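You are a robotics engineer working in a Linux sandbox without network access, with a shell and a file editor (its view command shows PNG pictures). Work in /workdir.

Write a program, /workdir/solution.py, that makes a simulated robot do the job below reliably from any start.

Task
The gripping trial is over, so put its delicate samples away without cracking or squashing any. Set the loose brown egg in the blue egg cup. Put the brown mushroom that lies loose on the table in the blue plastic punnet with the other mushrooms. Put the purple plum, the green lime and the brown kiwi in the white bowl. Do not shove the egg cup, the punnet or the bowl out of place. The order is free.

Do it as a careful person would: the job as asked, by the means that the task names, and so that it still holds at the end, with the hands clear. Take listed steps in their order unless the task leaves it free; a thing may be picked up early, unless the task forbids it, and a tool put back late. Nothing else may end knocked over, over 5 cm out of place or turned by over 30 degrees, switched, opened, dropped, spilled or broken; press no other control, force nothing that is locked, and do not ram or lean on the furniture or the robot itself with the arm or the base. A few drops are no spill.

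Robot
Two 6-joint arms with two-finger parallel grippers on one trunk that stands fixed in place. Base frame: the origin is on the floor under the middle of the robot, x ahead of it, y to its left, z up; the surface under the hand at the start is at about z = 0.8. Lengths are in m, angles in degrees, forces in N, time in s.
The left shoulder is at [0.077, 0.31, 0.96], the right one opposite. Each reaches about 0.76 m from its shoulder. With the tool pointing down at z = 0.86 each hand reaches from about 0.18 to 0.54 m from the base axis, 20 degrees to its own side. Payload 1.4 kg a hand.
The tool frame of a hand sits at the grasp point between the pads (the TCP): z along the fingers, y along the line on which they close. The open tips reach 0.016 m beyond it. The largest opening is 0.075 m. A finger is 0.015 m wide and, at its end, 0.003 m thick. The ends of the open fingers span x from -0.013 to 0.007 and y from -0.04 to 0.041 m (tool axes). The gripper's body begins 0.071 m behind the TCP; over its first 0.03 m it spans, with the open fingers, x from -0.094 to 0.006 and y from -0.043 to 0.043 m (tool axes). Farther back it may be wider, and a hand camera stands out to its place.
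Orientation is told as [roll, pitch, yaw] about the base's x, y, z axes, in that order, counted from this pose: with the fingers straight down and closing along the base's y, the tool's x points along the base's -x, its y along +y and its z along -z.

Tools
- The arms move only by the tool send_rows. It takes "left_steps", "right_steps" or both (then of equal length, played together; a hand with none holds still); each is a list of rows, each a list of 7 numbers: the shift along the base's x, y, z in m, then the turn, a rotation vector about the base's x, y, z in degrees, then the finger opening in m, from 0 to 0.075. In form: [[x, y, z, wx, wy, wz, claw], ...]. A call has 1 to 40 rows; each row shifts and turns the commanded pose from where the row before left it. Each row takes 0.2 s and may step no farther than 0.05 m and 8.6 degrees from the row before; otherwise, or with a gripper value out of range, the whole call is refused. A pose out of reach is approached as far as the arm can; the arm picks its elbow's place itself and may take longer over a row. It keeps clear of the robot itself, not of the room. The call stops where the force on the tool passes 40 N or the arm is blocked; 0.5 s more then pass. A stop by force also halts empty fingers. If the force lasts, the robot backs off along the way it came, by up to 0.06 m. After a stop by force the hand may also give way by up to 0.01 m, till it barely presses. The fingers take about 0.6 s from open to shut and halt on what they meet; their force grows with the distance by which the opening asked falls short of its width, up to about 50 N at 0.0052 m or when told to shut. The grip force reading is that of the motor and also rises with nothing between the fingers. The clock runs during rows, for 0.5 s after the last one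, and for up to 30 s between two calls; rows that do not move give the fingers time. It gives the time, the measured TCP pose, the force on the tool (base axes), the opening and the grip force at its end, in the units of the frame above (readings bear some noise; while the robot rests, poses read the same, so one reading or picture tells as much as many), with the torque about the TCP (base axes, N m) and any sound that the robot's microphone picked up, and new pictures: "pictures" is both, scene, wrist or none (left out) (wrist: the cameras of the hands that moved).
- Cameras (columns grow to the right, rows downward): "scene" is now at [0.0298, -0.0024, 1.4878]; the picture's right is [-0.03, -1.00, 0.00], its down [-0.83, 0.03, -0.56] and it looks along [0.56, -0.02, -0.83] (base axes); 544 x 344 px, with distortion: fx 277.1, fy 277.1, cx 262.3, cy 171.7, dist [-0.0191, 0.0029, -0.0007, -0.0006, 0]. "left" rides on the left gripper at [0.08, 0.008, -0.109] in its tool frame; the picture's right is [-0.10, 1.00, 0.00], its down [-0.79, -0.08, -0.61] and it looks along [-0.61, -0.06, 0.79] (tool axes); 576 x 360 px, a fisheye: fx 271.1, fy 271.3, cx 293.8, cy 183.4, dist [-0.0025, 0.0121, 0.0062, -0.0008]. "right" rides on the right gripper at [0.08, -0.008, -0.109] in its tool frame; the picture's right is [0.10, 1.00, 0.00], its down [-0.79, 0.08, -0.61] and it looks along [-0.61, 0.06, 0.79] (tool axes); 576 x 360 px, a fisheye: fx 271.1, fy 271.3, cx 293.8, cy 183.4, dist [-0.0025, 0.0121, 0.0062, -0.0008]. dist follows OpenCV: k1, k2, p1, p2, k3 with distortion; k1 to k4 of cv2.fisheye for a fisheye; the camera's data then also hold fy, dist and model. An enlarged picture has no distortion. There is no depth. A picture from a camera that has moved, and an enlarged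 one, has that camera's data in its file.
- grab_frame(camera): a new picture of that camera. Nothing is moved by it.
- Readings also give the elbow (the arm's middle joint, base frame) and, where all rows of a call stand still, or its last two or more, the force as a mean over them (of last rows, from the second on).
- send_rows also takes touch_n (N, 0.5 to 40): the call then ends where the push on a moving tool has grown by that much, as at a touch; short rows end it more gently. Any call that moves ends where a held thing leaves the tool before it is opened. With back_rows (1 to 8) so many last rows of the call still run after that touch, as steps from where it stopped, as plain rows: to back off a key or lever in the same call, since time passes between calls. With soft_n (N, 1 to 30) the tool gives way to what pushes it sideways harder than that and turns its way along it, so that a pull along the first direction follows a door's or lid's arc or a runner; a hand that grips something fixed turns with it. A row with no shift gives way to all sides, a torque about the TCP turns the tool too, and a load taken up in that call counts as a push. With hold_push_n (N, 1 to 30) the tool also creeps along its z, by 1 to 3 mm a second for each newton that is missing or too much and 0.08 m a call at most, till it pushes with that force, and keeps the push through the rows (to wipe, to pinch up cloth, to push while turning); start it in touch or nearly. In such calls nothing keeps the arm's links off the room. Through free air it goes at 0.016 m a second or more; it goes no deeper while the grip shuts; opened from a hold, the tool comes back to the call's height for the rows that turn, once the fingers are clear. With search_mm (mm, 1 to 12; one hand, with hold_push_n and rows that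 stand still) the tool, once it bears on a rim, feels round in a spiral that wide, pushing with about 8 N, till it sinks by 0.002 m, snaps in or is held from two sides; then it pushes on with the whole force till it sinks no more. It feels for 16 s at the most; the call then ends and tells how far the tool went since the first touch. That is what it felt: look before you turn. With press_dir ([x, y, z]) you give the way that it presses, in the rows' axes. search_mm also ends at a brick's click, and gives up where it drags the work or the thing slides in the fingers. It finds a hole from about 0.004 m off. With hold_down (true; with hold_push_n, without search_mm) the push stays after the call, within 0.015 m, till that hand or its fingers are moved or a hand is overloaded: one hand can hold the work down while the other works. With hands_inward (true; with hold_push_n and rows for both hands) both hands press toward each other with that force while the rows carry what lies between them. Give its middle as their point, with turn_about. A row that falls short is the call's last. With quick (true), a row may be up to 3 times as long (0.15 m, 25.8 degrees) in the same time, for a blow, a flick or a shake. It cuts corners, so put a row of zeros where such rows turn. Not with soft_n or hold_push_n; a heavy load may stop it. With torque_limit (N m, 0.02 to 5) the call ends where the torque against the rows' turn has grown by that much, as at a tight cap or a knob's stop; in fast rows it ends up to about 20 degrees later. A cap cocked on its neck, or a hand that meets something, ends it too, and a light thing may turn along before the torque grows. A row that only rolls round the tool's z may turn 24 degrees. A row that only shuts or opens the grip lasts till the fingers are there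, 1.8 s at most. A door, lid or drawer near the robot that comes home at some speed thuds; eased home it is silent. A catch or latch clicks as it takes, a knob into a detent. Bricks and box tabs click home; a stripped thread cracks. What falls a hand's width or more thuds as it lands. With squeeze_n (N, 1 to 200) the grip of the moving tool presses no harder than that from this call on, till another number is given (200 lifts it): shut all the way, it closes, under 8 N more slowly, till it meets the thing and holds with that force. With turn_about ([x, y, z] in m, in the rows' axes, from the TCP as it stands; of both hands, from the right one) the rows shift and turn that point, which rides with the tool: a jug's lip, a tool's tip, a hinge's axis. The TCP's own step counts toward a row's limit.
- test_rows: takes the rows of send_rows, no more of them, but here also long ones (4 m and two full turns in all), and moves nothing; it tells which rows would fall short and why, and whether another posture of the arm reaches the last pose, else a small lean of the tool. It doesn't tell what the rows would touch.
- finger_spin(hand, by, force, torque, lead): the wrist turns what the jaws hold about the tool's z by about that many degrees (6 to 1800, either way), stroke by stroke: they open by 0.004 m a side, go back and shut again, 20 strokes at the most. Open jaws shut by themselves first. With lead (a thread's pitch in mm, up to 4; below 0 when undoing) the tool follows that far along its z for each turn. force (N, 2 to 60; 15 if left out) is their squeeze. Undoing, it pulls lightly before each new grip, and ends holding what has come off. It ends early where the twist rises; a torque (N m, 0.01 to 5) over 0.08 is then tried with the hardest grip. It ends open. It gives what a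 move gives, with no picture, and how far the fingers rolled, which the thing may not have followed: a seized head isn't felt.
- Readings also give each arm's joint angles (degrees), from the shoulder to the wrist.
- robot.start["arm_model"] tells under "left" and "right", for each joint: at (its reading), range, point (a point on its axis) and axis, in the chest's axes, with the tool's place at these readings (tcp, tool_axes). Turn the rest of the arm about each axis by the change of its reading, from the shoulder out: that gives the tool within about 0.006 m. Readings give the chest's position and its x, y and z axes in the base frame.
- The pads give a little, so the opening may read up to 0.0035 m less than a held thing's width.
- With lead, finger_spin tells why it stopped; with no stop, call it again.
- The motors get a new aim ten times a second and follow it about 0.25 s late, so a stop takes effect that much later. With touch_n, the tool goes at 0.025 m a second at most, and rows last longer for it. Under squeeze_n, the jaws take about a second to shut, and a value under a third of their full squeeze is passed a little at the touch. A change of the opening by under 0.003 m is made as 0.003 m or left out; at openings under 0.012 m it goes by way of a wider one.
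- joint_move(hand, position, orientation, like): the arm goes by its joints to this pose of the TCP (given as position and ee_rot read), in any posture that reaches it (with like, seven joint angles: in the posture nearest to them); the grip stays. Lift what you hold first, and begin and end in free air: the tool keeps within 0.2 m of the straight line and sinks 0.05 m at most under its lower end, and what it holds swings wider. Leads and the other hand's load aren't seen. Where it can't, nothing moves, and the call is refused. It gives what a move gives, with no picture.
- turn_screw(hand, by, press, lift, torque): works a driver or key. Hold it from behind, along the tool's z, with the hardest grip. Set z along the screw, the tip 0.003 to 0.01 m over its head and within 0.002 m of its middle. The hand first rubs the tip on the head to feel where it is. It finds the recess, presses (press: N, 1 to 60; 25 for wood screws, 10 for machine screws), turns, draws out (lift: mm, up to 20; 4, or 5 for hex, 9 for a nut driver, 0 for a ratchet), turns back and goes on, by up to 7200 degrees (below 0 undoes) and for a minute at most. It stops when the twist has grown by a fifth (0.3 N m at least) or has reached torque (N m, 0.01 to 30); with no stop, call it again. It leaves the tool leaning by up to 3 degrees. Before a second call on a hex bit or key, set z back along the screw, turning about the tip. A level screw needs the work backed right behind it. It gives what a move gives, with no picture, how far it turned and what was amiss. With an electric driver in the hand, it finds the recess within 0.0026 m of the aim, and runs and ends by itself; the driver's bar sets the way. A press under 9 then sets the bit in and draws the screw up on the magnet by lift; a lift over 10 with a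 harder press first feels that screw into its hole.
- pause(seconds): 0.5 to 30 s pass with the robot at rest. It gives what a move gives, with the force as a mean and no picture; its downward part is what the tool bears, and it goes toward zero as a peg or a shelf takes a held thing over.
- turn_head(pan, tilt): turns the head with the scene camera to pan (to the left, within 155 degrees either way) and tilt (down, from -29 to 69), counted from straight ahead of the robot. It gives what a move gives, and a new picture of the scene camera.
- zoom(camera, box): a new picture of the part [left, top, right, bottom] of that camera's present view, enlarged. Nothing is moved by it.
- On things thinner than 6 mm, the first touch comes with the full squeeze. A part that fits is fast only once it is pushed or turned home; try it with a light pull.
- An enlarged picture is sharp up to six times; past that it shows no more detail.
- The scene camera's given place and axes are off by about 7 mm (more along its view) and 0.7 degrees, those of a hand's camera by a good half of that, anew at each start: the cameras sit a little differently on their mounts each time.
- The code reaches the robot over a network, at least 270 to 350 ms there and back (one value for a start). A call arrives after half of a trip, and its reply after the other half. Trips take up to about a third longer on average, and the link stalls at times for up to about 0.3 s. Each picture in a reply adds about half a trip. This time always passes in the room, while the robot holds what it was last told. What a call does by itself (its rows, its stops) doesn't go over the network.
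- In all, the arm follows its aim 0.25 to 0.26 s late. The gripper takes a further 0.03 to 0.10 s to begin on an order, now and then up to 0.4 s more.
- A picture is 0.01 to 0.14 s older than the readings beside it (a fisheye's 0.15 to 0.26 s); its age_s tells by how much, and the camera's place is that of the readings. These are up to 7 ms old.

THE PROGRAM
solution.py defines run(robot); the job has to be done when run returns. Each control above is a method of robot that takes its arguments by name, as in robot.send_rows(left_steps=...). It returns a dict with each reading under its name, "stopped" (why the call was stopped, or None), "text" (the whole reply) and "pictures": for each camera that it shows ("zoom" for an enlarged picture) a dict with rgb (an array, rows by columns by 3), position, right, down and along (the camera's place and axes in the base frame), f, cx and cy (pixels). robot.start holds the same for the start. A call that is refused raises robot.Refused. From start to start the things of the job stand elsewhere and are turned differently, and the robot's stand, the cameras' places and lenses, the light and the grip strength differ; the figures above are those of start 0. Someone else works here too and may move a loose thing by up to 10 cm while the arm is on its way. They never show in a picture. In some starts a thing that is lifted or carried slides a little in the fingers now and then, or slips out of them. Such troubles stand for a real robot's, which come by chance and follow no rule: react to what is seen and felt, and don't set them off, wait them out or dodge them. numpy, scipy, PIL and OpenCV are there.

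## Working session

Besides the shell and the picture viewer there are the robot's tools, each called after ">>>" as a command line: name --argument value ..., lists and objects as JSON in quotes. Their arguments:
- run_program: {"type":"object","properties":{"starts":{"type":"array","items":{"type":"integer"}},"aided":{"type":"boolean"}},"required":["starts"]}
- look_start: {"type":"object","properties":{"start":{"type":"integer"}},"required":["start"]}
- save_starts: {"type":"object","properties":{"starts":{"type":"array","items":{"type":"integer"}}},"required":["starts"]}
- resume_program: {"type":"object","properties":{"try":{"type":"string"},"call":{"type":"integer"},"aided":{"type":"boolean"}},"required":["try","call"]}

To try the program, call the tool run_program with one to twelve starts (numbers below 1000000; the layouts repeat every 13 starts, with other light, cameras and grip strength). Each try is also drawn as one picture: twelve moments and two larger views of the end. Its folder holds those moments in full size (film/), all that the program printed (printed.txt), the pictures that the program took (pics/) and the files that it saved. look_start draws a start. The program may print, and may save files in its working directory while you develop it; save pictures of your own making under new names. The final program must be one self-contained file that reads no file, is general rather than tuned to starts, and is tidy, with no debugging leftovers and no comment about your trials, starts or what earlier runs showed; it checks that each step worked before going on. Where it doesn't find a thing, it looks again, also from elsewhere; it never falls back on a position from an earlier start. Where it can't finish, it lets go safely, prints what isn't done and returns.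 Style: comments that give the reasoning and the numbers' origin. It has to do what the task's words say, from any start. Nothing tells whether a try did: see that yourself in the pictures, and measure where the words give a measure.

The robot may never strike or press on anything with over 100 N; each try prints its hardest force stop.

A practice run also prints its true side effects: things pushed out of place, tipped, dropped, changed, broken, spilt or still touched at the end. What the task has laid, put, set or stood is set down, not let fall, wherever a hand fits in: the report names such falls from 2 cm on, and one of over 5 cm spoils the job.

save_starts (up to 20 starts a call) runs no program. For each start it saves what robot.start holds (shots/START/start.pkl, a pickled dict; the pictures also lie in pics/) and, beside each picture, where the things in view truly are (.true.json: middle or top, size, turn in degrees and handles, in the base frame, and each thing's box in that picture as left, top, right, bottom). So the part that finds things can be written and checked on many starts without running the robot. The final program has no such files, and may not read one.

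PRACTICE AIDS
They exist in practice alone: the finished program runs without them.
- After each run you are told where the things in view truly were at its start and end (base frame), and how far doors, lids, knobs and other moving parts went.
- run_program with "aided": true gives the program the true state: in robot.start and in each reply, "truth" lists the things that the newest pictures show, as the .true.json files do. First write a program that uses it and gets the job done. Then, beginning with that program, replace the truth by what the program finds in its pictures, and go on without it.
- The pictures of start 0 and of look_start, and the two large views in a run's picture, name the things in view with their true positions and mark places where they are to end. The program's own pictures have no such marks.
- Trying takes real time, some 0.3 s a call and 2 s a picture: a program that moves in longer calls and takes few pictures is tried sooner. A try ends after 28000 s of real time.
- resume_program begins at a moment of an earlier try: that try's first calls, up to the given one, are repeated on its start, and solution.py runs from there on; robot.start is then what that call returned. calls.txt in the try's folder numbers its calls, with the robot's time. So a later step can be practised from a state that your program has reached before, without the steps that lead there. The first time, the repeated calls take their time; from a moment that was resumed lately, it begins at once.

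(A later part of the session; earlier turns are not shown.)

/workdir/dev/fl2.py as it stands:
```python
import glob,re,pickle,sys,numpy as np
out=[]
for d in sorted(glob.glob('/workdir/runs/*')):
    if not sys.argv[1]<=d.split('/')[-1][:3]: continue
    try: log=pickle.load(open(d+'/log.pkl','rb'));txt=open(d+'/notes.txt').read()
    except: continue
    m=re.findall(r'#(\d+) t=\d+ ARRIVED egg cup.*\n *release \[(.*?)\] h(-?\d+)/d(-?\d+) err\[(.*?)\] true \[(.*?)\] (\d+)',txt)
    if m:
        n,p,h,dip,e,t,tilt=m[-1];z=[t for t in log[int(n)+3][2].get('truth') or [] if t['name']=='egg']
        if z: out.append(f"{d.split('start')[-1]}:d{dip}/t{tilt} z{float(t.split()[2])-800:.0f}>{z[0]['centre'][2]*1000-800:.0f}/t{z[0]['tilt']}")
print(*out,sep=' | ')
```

>>> run_program --starts '[141,154,167,180,193,124,125,126,127,129]' --aided true

```text
start 141: the program ran to its end; ended at 295 s after 162 calls; force stops 0; side effects: none; picture: runs/029_start141/film.png
truly, at the start (base frame, m): egg middle [0.613, 0.182, 0.825], turned -68.0 degrees; egg cup middle [0.6, 0.29, 0.831], turned 50.0 degrees; brown mushroom middle [0.474, 0.111, 0.819], turned -130.0 degrees; mushroom punnet middle [0.588, 0.069, 0.825], turned -90.0 degrees; plum middle [0.561, -0.411, 0.827]; cereal bowl middle [0.578, -0.16, 0.834], turned -90.0 degrees; lime middle [0.456, -0.344, 0.824]; kiwi middle [0.448, -0.156, 0.823]; small brown mushroom middle [0.566, 0.132, 0.82], turned 109.0 degrees; white mushroom middle [0.608, 0.104, 0.819], turned 10.0 degrees; small brown mushroom middle [0.593, 0.045, 0.82], turned 43.0 degrees; small brown mushroom middle [0.562, 0.008, 0.821], turned -50.0 degrees; white mushroom middle [0.63, 0.039, 0.818], turned -133.0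 degrees
truly, at the end (base frame, m): egg middle [0.602, 0.293, 0.872], turned 73.0 degrees; egg cup middle [0.6, 0.29, 0.831], turned 51.0 degrees; brown mushroom middle [0.561, 0.081, 0.823], turned -139.0 degrees; mushroom punnet middle [0.588, 0.069, 0.825], turned -90.0 degrees; plum middle [0.543, -0.137, 0.856]; cereal bowl middle [0.578, -0.16, 0.834], turned -90.0 degrees; lime middle [0.563, -0.195, 0.846]; kiwi middle [0.592, -0.145, 0.834]; force gauge middle [0.511, -0.93, 1.042], slid to -0.0 (shut 0.0, open 0.065)
truly, parts that move: left soft finger upper link turns from 0 (shut) to 40 (open) degrees: -0.1 at the start, -0.1 to -0.1 on the way, -0.1 at the end; left soft finger tip turns from 0 (shut) to 40 (open) degrees: -0 at the start, -0 to -0 on the way, -0 at the end; left soft finger lower link turns from 0 (shut) to 40 (open) degrees: -0.1 at the start, -0.1 to -0.1 on the way, -0.1 at the end; left soft finger root turns from 0 (shut) to 40 (open) degrees: -0.2 at the start, -0.2 to -0.2 on the way, -0.2 at the end; air pump switch slides from 0 (shut) to 16 (open) mm: 0 at the start, 0 to 0 on the way, 0 at the end; right soft finger tip turns from 0 (shut) to 40 (open) degrees: -0 at the start, -0 to -0 on the way, -0 at the end; right soft finger upper link turns from 0 (shut) to 40 (open) degrees: -0.1 at the start, -0.1 to -0.1 on the way, -0.1 at the end; right soft finger lower link turns from 0 (shut) to 40 (open) degrees: -0.1 at the start, -0.1 to -0.1 on the way, -0.1 at the end
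the kiwi is in the bowl
the lime is in the bowl
the plum is in the bowl
the mushroom is in the punnet
the egg is in the egg cup

start 154: the program ran to its end; ended at 309 s after 161 calls; force stops 0; side effects: none; picture: runs/029_start154/film.png
truly, at the start (base frame, m): egg middle [0.613, 0.182, 0.825], turned -68.0 degrees; egg cup middle [0.6, 0.29, 0.831], turned 50.0 degrees; brown mushroom middle [0.474, 0.111, 0.819], turned -130.0 degrees; mushroom punnet middle [0.588, 0.069, 0.825], turned -90.0 degrees; plum middle [0.561, -0.411, 0.827]; cereal bowl middle [0.578, -0.16, 0.834], turned -90.0 degrees; lime middle [0.456, -0.344, 0.824]; kiwi middle [0.448, -0.156, 0.823]; small brown mushroom middle [0.566, 0.132, 0.82], turned 109.0 degrees; white mushroom middle [0.608, 0.104, 0.819], turned 10.0 degrees; small brown mushroom middle [0.593, 0.045, 0.82], turned 43.0 degrees; small brown mushroom middle [0.562, 0.008, 0.821], turned -50.0 degrees; white mushroom middle [0.63, 0.039, 0.818], turned -133.0 degrees
truly, at the end (base frame, m): egg middle [0.6, 0.291, 0.87], turned 74.0 degrees; egg cup middle [0.6, 0.29, 0.831], turned 51.0 degrees; brown mushroom middle [0.57, 0.078, 0.824], turned -137.0 degrees; mushroom punnet middle [0.588, 0.069, 0.825], turned -90.0 degrees; plum middle [0.571, -0.199, 0.854]; cereal bowl middle [0.578, -0.16, 0.834], turned -90.0 degrees; lime middle [0.544, -0.154, 0.853]; kiwi middle [0.599, -0.156, 0.835]
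truly, parts that move: left soft finger upper link turns from 0 (shut) to 40 (open) degrees: -0.1 at the start, -0.1 to -0.1 on the way, -0.1 at the end; left soft finger tip turns from 0 (shut) to 40 (open) degrees: -0 at the start, -0 to -0 on the way, -0 at the end; left soft finger lower link turns from 0 (shut) to 40 (open) degrees: -0.1 at the start, -0.1 to -0.1 on the way, -0.1 at the end; left soft finger root turns from 0 (shut) to 40 (open) degrees: -0.2 at the start, -0.2 to -0.2 on the way, -0.2 at the end; air pump switch slides from 0 (shut) to 16 (open) mm: 0 at the start, 0 to 0 on the way, 0 at the end; right soft finger tip turns from 0 (shut) to 40 (open) degrees: -0 at the start, -0 to -0 on the way, -0 at the end; right soft finger upper link turns from 0 (shut) to 40 (open) degrees: -0.1 at the start, -0.1 to -0.1 on the way, -0.1 at the end; right soft finger lower link turns from 0 (shut) to 40 (open) degrees: -0.1 at the start, -0.1 to -0.1 on the way, -0.1 at the end
the kiwi is in the bowl
the lime is in the bowl
the plum is in the bowl
the mushroom is in the punnet
the egg is in the egg cup

start 167: the program ran to its end; ended at 305 s after 158 calls; force stops 0; side effects: none; picture: runs/029_start167/film.png
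truly, at the start (base frame, m): egg middle [0.613, 0.182, 0.825], turned -68.0 degrees; egg cup middle [0.6, 0.29, 0.831], turned 50.0 degrees; brown mushroom middle [0.474, 0.111, 0.819], turned -130.0 degrees; mushroom punnet middle [0.588, 0.069, 0.825], turned -90.0 degrees; plum middle [0.561, -0.411, 0.827]; cereal bowl middle [0.578, -0.16, 0.834], turned -90.0 degrees; lime middle [0.456, -0.344, 0.824]; kiwi middle [0.448, -0.156, 0.823]; small brown mushroom middle [0.566, 0.132, 0.82], turned 109.0 degrees; white mushroom middle [0.608, 0.104, 0.819], turned 10.0 degrees; small brown mushroom middle [0.593, 0.045, 0.82], turned 43.0 degrees; small brown mushroom middle [0.562, 0.008, 0.821], turned -50.0 degrees; white mushroom middle [0.63, 0.039, 0.818], turned -133.0 degrees
truly, at the end (base frame, m): egg middle [0.6, 0.29, 0.868], turned -71.0 degrees; egg cup middle [0.6, 0.29, 0.831], turned 51.0 degrees; brown mushroom middle [0.569, 0.078, 0.823], turned -138.0 degrees; mushroom punnet middle [0.588, 0.069, 0.825], turned -90.0 degrees; plum middle [0.569, -0.121, 0.854]; cereal bowl middle [0.578, -0.16, 0.834], turned -90.0 degrees; lime middle [0.54, -0.171, 0.849]; kiwi middle [0.596, -0.164, 0.834]; force gauge middle [0.511, -0.93, 1.042], slid to -0.0 (shut 0.0, open 0.065)
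truly, parts that move: force gauge slides from 0 (shut) to 65 (open) mm: -0 at the start, -0 to -0 on the way, -0 at the end; left soft finger upper link turns from 0 (shut) to 40 (open) degrees: -0.1 at the start, -0.1 to -0.1 on the way, -0.1 at the end; left soft finger tip turns from 0 (shut) to 40 (open) degrees: -0 at the start, -0 to -0 on the way, -0 at the end; left soft finger lower link turns from 0 (shut) to 40 (open) degrees: -0.1 at the start, -0.1 to -0.1 on the way, -0.1 at the end; left soft finger root turns from 0 (shut) to 40 (open) degrees: -0.2 at the start, -0.2 to -0.2 on the way, -0.2 at the end; air pump switch slides from 0 (shut) to 16 (open) mm: 0 at the start, 0 to 0 on the way, 0 at the end; right soft finger tip turns from 0 (shut) to 40 (open) degrees: -0 at the start, -0 to -0 on the way, -0 at the end; right soft finger upper link turns from 0 (shut) to 40 (open) degrees: -0.1 at the start, -0.1 to -0.1 on the way, -0.1 at the end
the kiwi is in the bowl
the lime is in the bowl
the plum is in the bowl
the mushroom is in the punnet
the egg is in the egg cup

start 180: the program ran to its end; ended at 336 s after 173 calls; force stops 0; side effects: none; picture: runs/029_start180/film.png
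truly, at the start (base frame, m): egg middle [0.613, 0.182, 0.825], turned -68.0 degrees; egg cup middle [0.6, 0.29, 0.831], turned 50.0 degrees; brown mushroom middle [0.474, 0.111, 0.819], turned -130.0 degrees; mushroom punnet middle [0.588, 0.069, 0.825], turned -90.0 degrees; plum middle [0.561, -0.411, 0.827]; cereal bowl middle [0.578, -0.16, 0.834], turned -90.0 degrees; lime middle [0.456, -0.344, 0.824]; kiwi middle [0.448, -0.156, 0.823]; small brown mushroom middle [0.566, 0.132, 0.82], turned 109.0 degrees; white mushroom middle [0.608, 0.104, 0.819], turned 10.0 degrees; small brown mushroom middle [0.593, 0.045, 0.82], turned 43.0 degrees; small brown mushroom middle [0.562, 0.008, 0.821], turned -50.0 degrees; white mushroom middle [0.63, 0.039, 0.818], turned -133.0 degrees
truly, at the end (base frame, m): egg middle [0.602, 0.292, 0.872], turned 74.0 degrees; egg cup middle [0.599, 0.29, 0.831], turned 50.0 degrees; brown mushroom middle [0.564, 0.077, 0.823], turned -23.0 degrees; mushroom punnet middle [0.587, 0.068, 0.825], turned -91.0 degrees; plum middle [0.576, -0.121, 0.856]; cereal bowl middle [0.578, -0.16, 0.834], turned -90.0 degrees; lime middle [0.539, -0.157, 0.848]; kiwi middle [0.595, -0.165, 0.833]; force gauge middle [0.511, -0.93, 1.042], slid to -0.0 (shut 0.0, open 0.065)
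truly, parts that move: left soft finger upper link turns from 0 (shut) to 40 (open) degrees: -0.1 at the start, -0.1 to -0.1 on the way, -0.1 at the end; left soft finger tip turns from 0 (shut) to 40 (open) degrees: -0 at the start, -0 to -0 on the way, -0 at the end; left soft finger lower link turns from 0 (shut) to 40 (open) degrees: -0.1 at the start, -0.1 to -0.1 on the way, -0.1 at the end; left soft finger root turns from 0 (shut) to 40 (open) degrees: -0.2 at the start, -0.2 to -0.2 on the way, -0.2 at the end; gauge power key slides from 0 (shut) to 2 (open) mm: -0 at the start, -0 to -0 on the way, -0 at the end; gauge zero key slides from 0 (shut) to 2 (open) mm: -0 at the start, -0 to -0 on the way, -0 at the end; force gauge slides from 0 (shut) to 65 (open) mm: -0 at the start, -0 to -0 on the way, -0 at the end; air pump switch slides from 0 (shut) to 16 (open) mm: 0 at the start, 0 to 0 on the way, 0 at the end
the mushroom is not where it was; looking again
the kiwi is in the bowl
the lime is in the bowl
the plum is in the bowl
the mushroom is in the punnet
the egg is in the egg cup

start 193: the program ran to its end; ended at 305 s after 159 calls; force stops 0; side effects: none; picture: runs/029_start193/film.png
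truly, at the start (base frame, m): egg middle [0.613, 0.182, 0.825], turned -68.0 degrees; egg cup middle [0.6, 0.29, 0.831], turned 50.0 degrees; brown mushroom middle [0.474, 0.111, 0.819], turned -130.0 degrees; mushroom punnet middle [0.588, 0.069, 0.825], turned -90.0 degrees; plum middle [0.561, -0.411, 0.827]; cereal bowl middle [0.578, -0.16, 0.834], turned -90.0 degrees; lime middle [0.456, -0.344, 0.824]; kiwi middle [0.448, -0.156, 0.823]; small brown mushroom middle [0.566, 0.132, 0.82], turned 109.0 degrees; white mushroom middle [0.608, 0.104, 0.819], turned 10.0 degrees; small brown mushroom middle [0.593, 0.045, 0.82], turned 43.0 degrees; small brown mushroom middle [0.562, 0.008, 0.821], turned -50.0 degrees; white mushroom middle [0.63, 0.039, 0.818], turned -133.0 degrees
truly, at the end (base frame, m): egg middle [0.6, 0.291, 0.869], turned 77.0 degrees; egg cup middle [0.6, 0.291, 0.831], turned 51.0 degrees; brown mushroom middle [0.562, 0.079, 0.823], turned -138.0 degrees; mushroom punnet middle [0.588, 0.068, 0.825], turned -90.0 degrees; plum middle [0.572, -0.199, 0.849]; cereal bowl middle [0.578, -0.16, 0.834], turned -90.0 degrees; lime middle [0.541, -0.149, 0.847]; kiwi middle [0.598, -0.155, 0.834]; force gauge middle [0.511, -0.93, 1.042], slid to -0.0 (shut 0.0, open 0.065)
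truly, parts that move: left soft finger upper link turns from 0 (shut) to 40 (open) degrees: -0.1 at the start, -0.1 to -0.1 on the way, -0.1 at the end; left soft finger tip turns from 0 (shut) to 40 (open) degrees: -0 at the start, -0 to -0 on the way, -0 at the end; left soft finger lower link turns from 0 (shut) to 40 (open) degrees: -0.1 at the start, -0.1 to -0.1 on the way, -0.1 at the end; left soft finger root turns from 0 (shut) to 40 (open) degrees: -0.2 at the start, -0.2 to -0.2 on the way, -0.2 at the end; air pump switch slides from 0 (shut) to 16 (open) mm: 0 at the start, 0 to 0 on the way, 0 at the end; right soft finger tip turns from 0 (shut) to 40 (open) degrees: -0 at the start, -0 to -0 on the way, -0 at the end; right soft finger upper link turns from 0 (shut) to 40 (open) degrees: -0.1 at the start, -0.1 to -0.1 on the way, -0.1 at the end; right soft finger lower link turns from 0 (shut) to 40 (open) degrees: -0.1 at the start, -0.1 to -0.1 on the way, -0.1 at the end
the kiwi is in the bowl
the lime is in the bowl
the plum is in the bowl
the mushroom is in the punnet
the egg is in the egg cup

start 124: the program ran to its end; ended at 277 s after 146 calls; force stops 0; side effects: none; picture: runs/029_start124/film.png
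truly, at the start (base frame, m): egg middle [0.492, 0.46, 0.82], turned -160.0 degrees; egg cup middle [0.627, 0.36, 0.831], turned 133.0 degrees; brown mushroom middle [0.502, 0.121, 0.819], turned -30.0 degrees; mushroom punnet middle [0.64, 0.159, 0.825], turned -90.0 degrees; plum middle [0.604, -0.227, 0.827]; cereal bowl middle [0.642, -0.065, 0.834], turned -1.0 degrees; lime middle [0.506, -0.142, 0.824]; kiwi middle [0.5, -0.037, 0.823]; small brown mushroom middle [0.618, 0.222, 0.82], turned 109.0 degrees; white mushroom middle [0.66, 0.194, 0.819], turned 10.0 degrees; small brown mushroom middle [0.615, 0.098, 0.821], turned -50.0 degrees; small brown mushroom middle [0.645, 0.134, 0.82], turned 42.0 degrees; white mushroom middle [0.682, 0.129, 0.818], turned -132.0 degrees
truly, at the end (base frame, m): egg middle [0.627, 0.359, 0.859], turned -86.0 degrees; egg cup middle [0.627, 0.359, 0.831], turned 133.0 degrees; brown mushroom middle [0.603, 0.162, 0.822], turned 75.0 degrees; mushroom punnet middle [0.64, 0.159, 0.825], turned -90.0 degrees; plum middle [0.681, -0.115, 0.859]; cereal bowl middle [0.647, -0.095, 0.834], turned -1.0 degrees; lime middle [0.634, -0.122, 0.838]; kiwi middle [0.661, -0.069, 0.838]; force gauge middle [0.611, -0.88, 1.042], slid to -0.0 (shut 0.0, open 0.065)
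truly, parts that move: force gauge slides from 0 (shut) to 65 (open) mm: -0 at the start, -0 to -0 on the way, -0 at the end
the kiwi is in the bowl
the lime is in the bowl
the plum is in the bowl
the mushroom is in the punnet
the egg is in the egg cup

start 125: the program ran to its end; ended at 291 s after 148 calls; force stops 0; side effects: none; picture: runs/029_start125/film.png
truly, at the start (base frame, m): egg middle [0.485, 0.422, 0.82], turned -110.0 degrees; egg cup middle [0.639, 0.302, 0.831], turned -56.0 degrees; brown mushroom middle [0.423, 0.129, 0.819], turned 17.0 degrees; mushroom punnet middle [0.59, 0.162, 0.825], turned -90.0 degrees; plum middle [0.635, -0.335, 0.827]; cereal bowl middle [0.558, -0.155, 0.834], turned 15.0 degrees; lime middle [0.476, -0.36, 0.824]; kiwi middle [0.439, 0.015, 0.823]; small brown mushroom middle [0.568, 0.225, 0.82], turned 109.0 degrees; small brown mushroom middle [0.565, 0.101, 0.821], turned -50.0 degrees
truly, at the end (base frame, m): egg middle [0.639, 0.302, 0.859], turned -88.0 degrees; egg cup middle [0.639, 0.302, 0.831], turned -56.0 degrees; brown mushroom middle [0.557, 0.17, 0.822], turned 48.0 degrees; mushroom punnet middle [0.59, 0.162, 0.825], turned -90.0 degrees; plum middle [0.578, -0.193, 0.86]; cereal bowl middle [0.558, -0.155, 0.834], turned 15.0 degrees; lime middle [0.528, -0.18, 0.849]; kiwi middle [0.576, -0.147, 0.834]; force gauge middle [0.561, -0.88, 1.042], slid to -0.0 (shut 0.0, open 0.065)
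truly, parts that move: left soft finger upper link turns from 0 (shut) to 40 (open) degrees: -0.1 at the start, -0.1 to -0.1 on the way, -0.1 at the end; left soft finger tip turns from 0 (shut) to 40 (open) degrees: -0 at the start, -0 to -0 on the way, -0 at the end; left soft finger lower link turns from 0 (shut) to 40 (open) degrees: -0.1 at the start, -0.1 to -0.1 on the way, -0.1 at the end; left soft finger root turns from 0 (shut) to 40 (open) degrees: -0.2 at the start, -0.2 to -0.2 on the way, -0.2 at the end; air pump switch slides from 0 (shut) to 16 (open) mm: 0 at the start, 0 to 0 on the way, 0 at the end; right soft finger tip turns from 0 (shut) to 40 (open) degrees: -0 at the start, -0 to -0 on the way, -0 at the end; right soft finger upper link turns from 0 (shut) to 40 (open) degrees: -0.1 at the start, -0.1 to -0.1 on the way, -0.1 at the end; right soft finger lower link turns from 0 (shut) to 40 (open) degrees: -0.1 at the start, -0.1 to -0.1 on the way, -0.1 at the end
the kiwi is in the bowl
the lime is in the bowl
the plum is in the bowl
the mushroom is in the punnet
the egg is in the egg cup

start 126: the program ran to its end; ended at 315 s after 151 calls; force stops 0; side effects: none; picture: runs/029_start126/film.png
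truly, at the start (base frame, m): egg middle [0.462, 0.287, 0.819], turned -23.0 degrees; egg cup middle [0.417, 0.415, 0.831], turned -15.0 degrees; brown mushroom middle [0.386, 0.092, 0.819], turned -98.0 degrees; mushroom punnet middle [0.505, 0.169, 0.825], turned -90.0 degrees; plum middle [0.497, -0.268, 0.827]; cereal bowl middle [0.495, -0.06, 0.834], turned -90.0 degrees; lime middle [0.373, -0.223, 0.824]; kiwi middle [0.367, 0.011, 0.823]; small brown mushroom middle [0.483, 0.232, 0.82], turned 110.0 degrees; small brown mushroom middle [0.48, 0.108, 0.821], turned -50.0 degrees; white mushroom middle [0.525, 0.204, 0.819], turned 11.0 degrees; left soft finger upper link middle [0.705, -0.603, 0.885], turned to -0.1 degrees (shut 0.0, open 40.0); left soft finger lower link middle [0.705, -0.603, 0.862], turned to -0.1 degrees (shut 0.0, open 40.0); left soft finger tip middle [0.705, -0.604, 0.908], turned to -0.0 degrees (shut 0.0, open 40.0); left soft finger root middle [0.705, -0.603, 0.839], turned to -0.2 degrees (shut 0.0, open 40.0); small foam sheet middle [0.825, -0.304, 0.802], turned -90.0 degrees
truly, at the end (base frame, m): egg middle [0.416, 0.415, 0.86], turned -48.0 degrees; egg cup middle [0.417, 0.415, 0.831], turned -16.0 degrees; brown mushroom middle [0.479, 0.173, 0.823], turned 16.0 degrees; mushroom punnet middle [0.505, 0.169, 0.825], turned -90.0 degrees; plum middle [0.475, -0.024, 0.855]; cereal bowl middle [0.495, -0.06, 0.834], turned -90.0 degrees; lime middle [0.464, -0.073, 0.847]; kiwi middle [0.518, -0.05, 0.836]; force gauge middle [0.511, -0.83, 1.042], slid to -0.0 (shut 0.0, open 0.065)
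truly, parts that move: left soft finger upper link turns from 0 (shut) to 40 (open) degrees: -0.1 at the start, -0.1 to -0.1 on the way, -0.1 at the end; left soft finger lower link turns from 0 (shut) to 40 (open) degrees: -0.1 at the start, -0.1 to -0.1 on the way, -0.1 at the end; left soft finger tip turns from 0 (shut) to 40 (open) degrees: -0 at the start, -0 to -0 on the way, -0 at the end; left soft finger root turns from 0 (shut) to 40 (open) degrees: -0.2 at the start, -0.2 to -0.2 on the way, -0.2 at the end; force gauge slides from 0 (shut) to 65 (open) mm: -0 at the start, -0 to -0 on the way, -0 at the end; gauge power key slides from 0 (shut) to 2 (open) mm: -0 at the start, -0 to -0 on the way, -0 at the end
the kiwi is in the bowl
the lime is in the bowl
the plum is in the bowl
the mushroom is in the punnet
the egg is in the egg cup

start 127: the program ran to its end; ended at 270 s after 144 calls; force stops 0; side effects: none; picture: runs/029_start127/film.png
truly, at the start (base frame, m): egg middle [0.522, 0.222, 0.819], turned 10.0 degrees; egg cup middle [0.644, 0.322, 0.831], turned -142.0 degrees; brown mushroom middle [0.531, 0.016, 0.819], turned 12.0 degrees; mushroom punnet middle [0.683, 0.07, 0.825], turned -90.0 degrees; plum middle [0.658, -0.352, 0.827]; cereal bowl middle [0.672, -0.148, 0.834], turned -166.0 degrees; lime middle [0.477, -0.215, 0.824]; kiwi middle [0.515, -0.067, 0.823]; small brown mushroom middle [0.661, 0.133, 0.82], turned 109.0 degrees; white mushroom middle [0.703, 0.105, 0.819], turned 10.0 degrees; small brown mushroom middle [0.688, 0.045, 0.82], turned 42.0 degrees; small brown mushroom middle [0.658, 0.009, 0.821], turned -50.0 degrees; white mushroom middle [0.725, 0.04, 0.818], turned -132.0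 degrees
truly, at the end (base frame, m): egg middle [0.644, 0.322, 0.86], turned -62.0 degrees; egg cup middle [0.644, 0.322, 0.831], turned -142.0 degrees; brown mushroom middle [0.667, 0.082, 0.824], turned 25.0 degrees; mushroom punnet middle [0.683, 0.07, 0.825], turned -90.0 degrees; plum middle [0.689, -0.182, 0.856]; cereal bowl middle [0.672, -0.148, 0.834], turned -166.0 degrees; lime middle [0.645, -0.157, 0.843]; kiwi middle [0.695, -0.133, 0.838]
truly, parts that move: left soft finger upper link turns from 0 (shut) to 40 (open) degrees: -0.1 at the start, -0.1 to -0.1 on the way, -0.1 at the end; left soft finger tip turns from 0 (shut) to 40 (open) degrees: -0 at the start, -0 to -0 on the way, -0 at the end; left soft finger lower link turns from 0 (shut) to 40 (open) degrees: -0.1 at the start, -0.1 to -0.1 on the way, -0.1 at the end; left soft finger root turns from 0 (shut) to 40 (open) degrees: -0.2 at the start, -0.2 to -0.2 on the way, -0.2 at the end
the kiwi is in the bowl
the lime is in the bowl
the plum is in the bowl
the mushroom is in the punnet
the egg is in the egg cup

start 129: the program ran to its end; ended at 297 s after 146 calls; force stops 0; side effects: none; picture: runs/029_start129/film.png
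truly, at the start (base frame, m): egg middle [0.512, 0.29, 0.819], turned -53.0 degrees; egg cup middle [0.592, 0.368, 0.831], turned 10.0 degrees; brown mushroom middle [0.376, 0.091, 0.819], turned 5.0 degrees; mushroom punnet middle [0.593, 0.07, 0.825], turned -90.0 degrees; plum middle [0.624, -0.33, 0.827]; cereal bowl middle [0.6, -0.124, 0.834], turned 2.0 degrees; lime middle [0.462, -0.33, 0.824]; kiwi middle [0.459, 0.047, 0.823]; small brown mushroom middle [0.568, 0.009, 0.821], turned -50.0 degrees; small brown mushroom middle [0.598, 0.045, 0.82], turned 42.0 degrees; white mushroom middle [0.635, 0.04, 0.818], turned -132.0 degrees
truly, at the end (base frame, m): egg middle [0.592, 0.368, 0.867], turned 48.0 degrees; egg cup middle [0.592, 0.368, 0.831], turned 10.0 degrees; brown mushroom middle [0.556, 0.078, 0.822], turned 66.0 degrees; mushroom punnet middle [0.593, 0.07, 0.825], turned -90.0 degrees; plum middle [0.586, -0.163, 0.859]; cereal bowl middle [0.6, -0.124, 0.834], turned 2.0 degrees; lime middle [0.566, -0.115, 0.85]; kiwi middle [0.618, -0.125, 0.833]; force gauge middle [0.511, -0.93, 1.042], slid to -0.0 (shut 0.0, open 0.065)
truly, parts that move: force gauge slides from 0 (shut) to 65 (open) mm: -0 at the start, -0 to -0 on the way, -0 at the end; left soft finger upper link turns from 0 (shut) to 40 (open) degrees: -0.1 at the start, -0.1 to -0.1 on the way, -0.1 at the end; left soft finger tip turns from 0 (shut) to 40 (open) degrees: -0 at the start, -0 to -0 on the way, -0 at the end; left soft finger lower link turns from 0 (shut) to 40 (open) degrees: -0.1 at the start, -0.1 to -0.1 on the way, -0.1 at the end; left soft finger root turns from 0 (shut) to 40 (open) degrees: -0.2 at the start, -0.2 to -0.2 on the way, -0.2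 at the end; air pump switch slides from 0 (shut) to 16 (open) mm: 0 at the start, 0 to 0 on the way, 0 at the end
the kiwi is in the bowl
the lime is in the bowl
the plum is in the bowl
the mushroom is in the punnet
the egg is in the egg cup
```

```bash
cd /workdir; ls; ls keep; wc -l src/*; cd dev; python fl2.py 029
```

```text
dev
keep
pics
runs
shots
solution.py
src
src_v1
start0
src015
src024
v015.py
v024.py
  190 src/a_base.py
  499 src/b_see.py
  245 src/c_arm.py
  196 src/d_plan.py
  521 src/e_job.py
 1651 total
124:d88/t176 z78>59/t178 | 125:d79/t170 z71>59/t175 | 126:d82/t166 z76>60/t171 | 127:d82/t173 z68>60/t173 | 129:d-88/t2 z79>67/t4 | 141:d-81/t37 z82>72/t40 | 154:d-75/t15 z80>70/t14 | 167:d-85/t2 z76>68/t5 | 180:d-80/t45 z75>72/t44 | 193:d-76/t14 z85>69/t7
```

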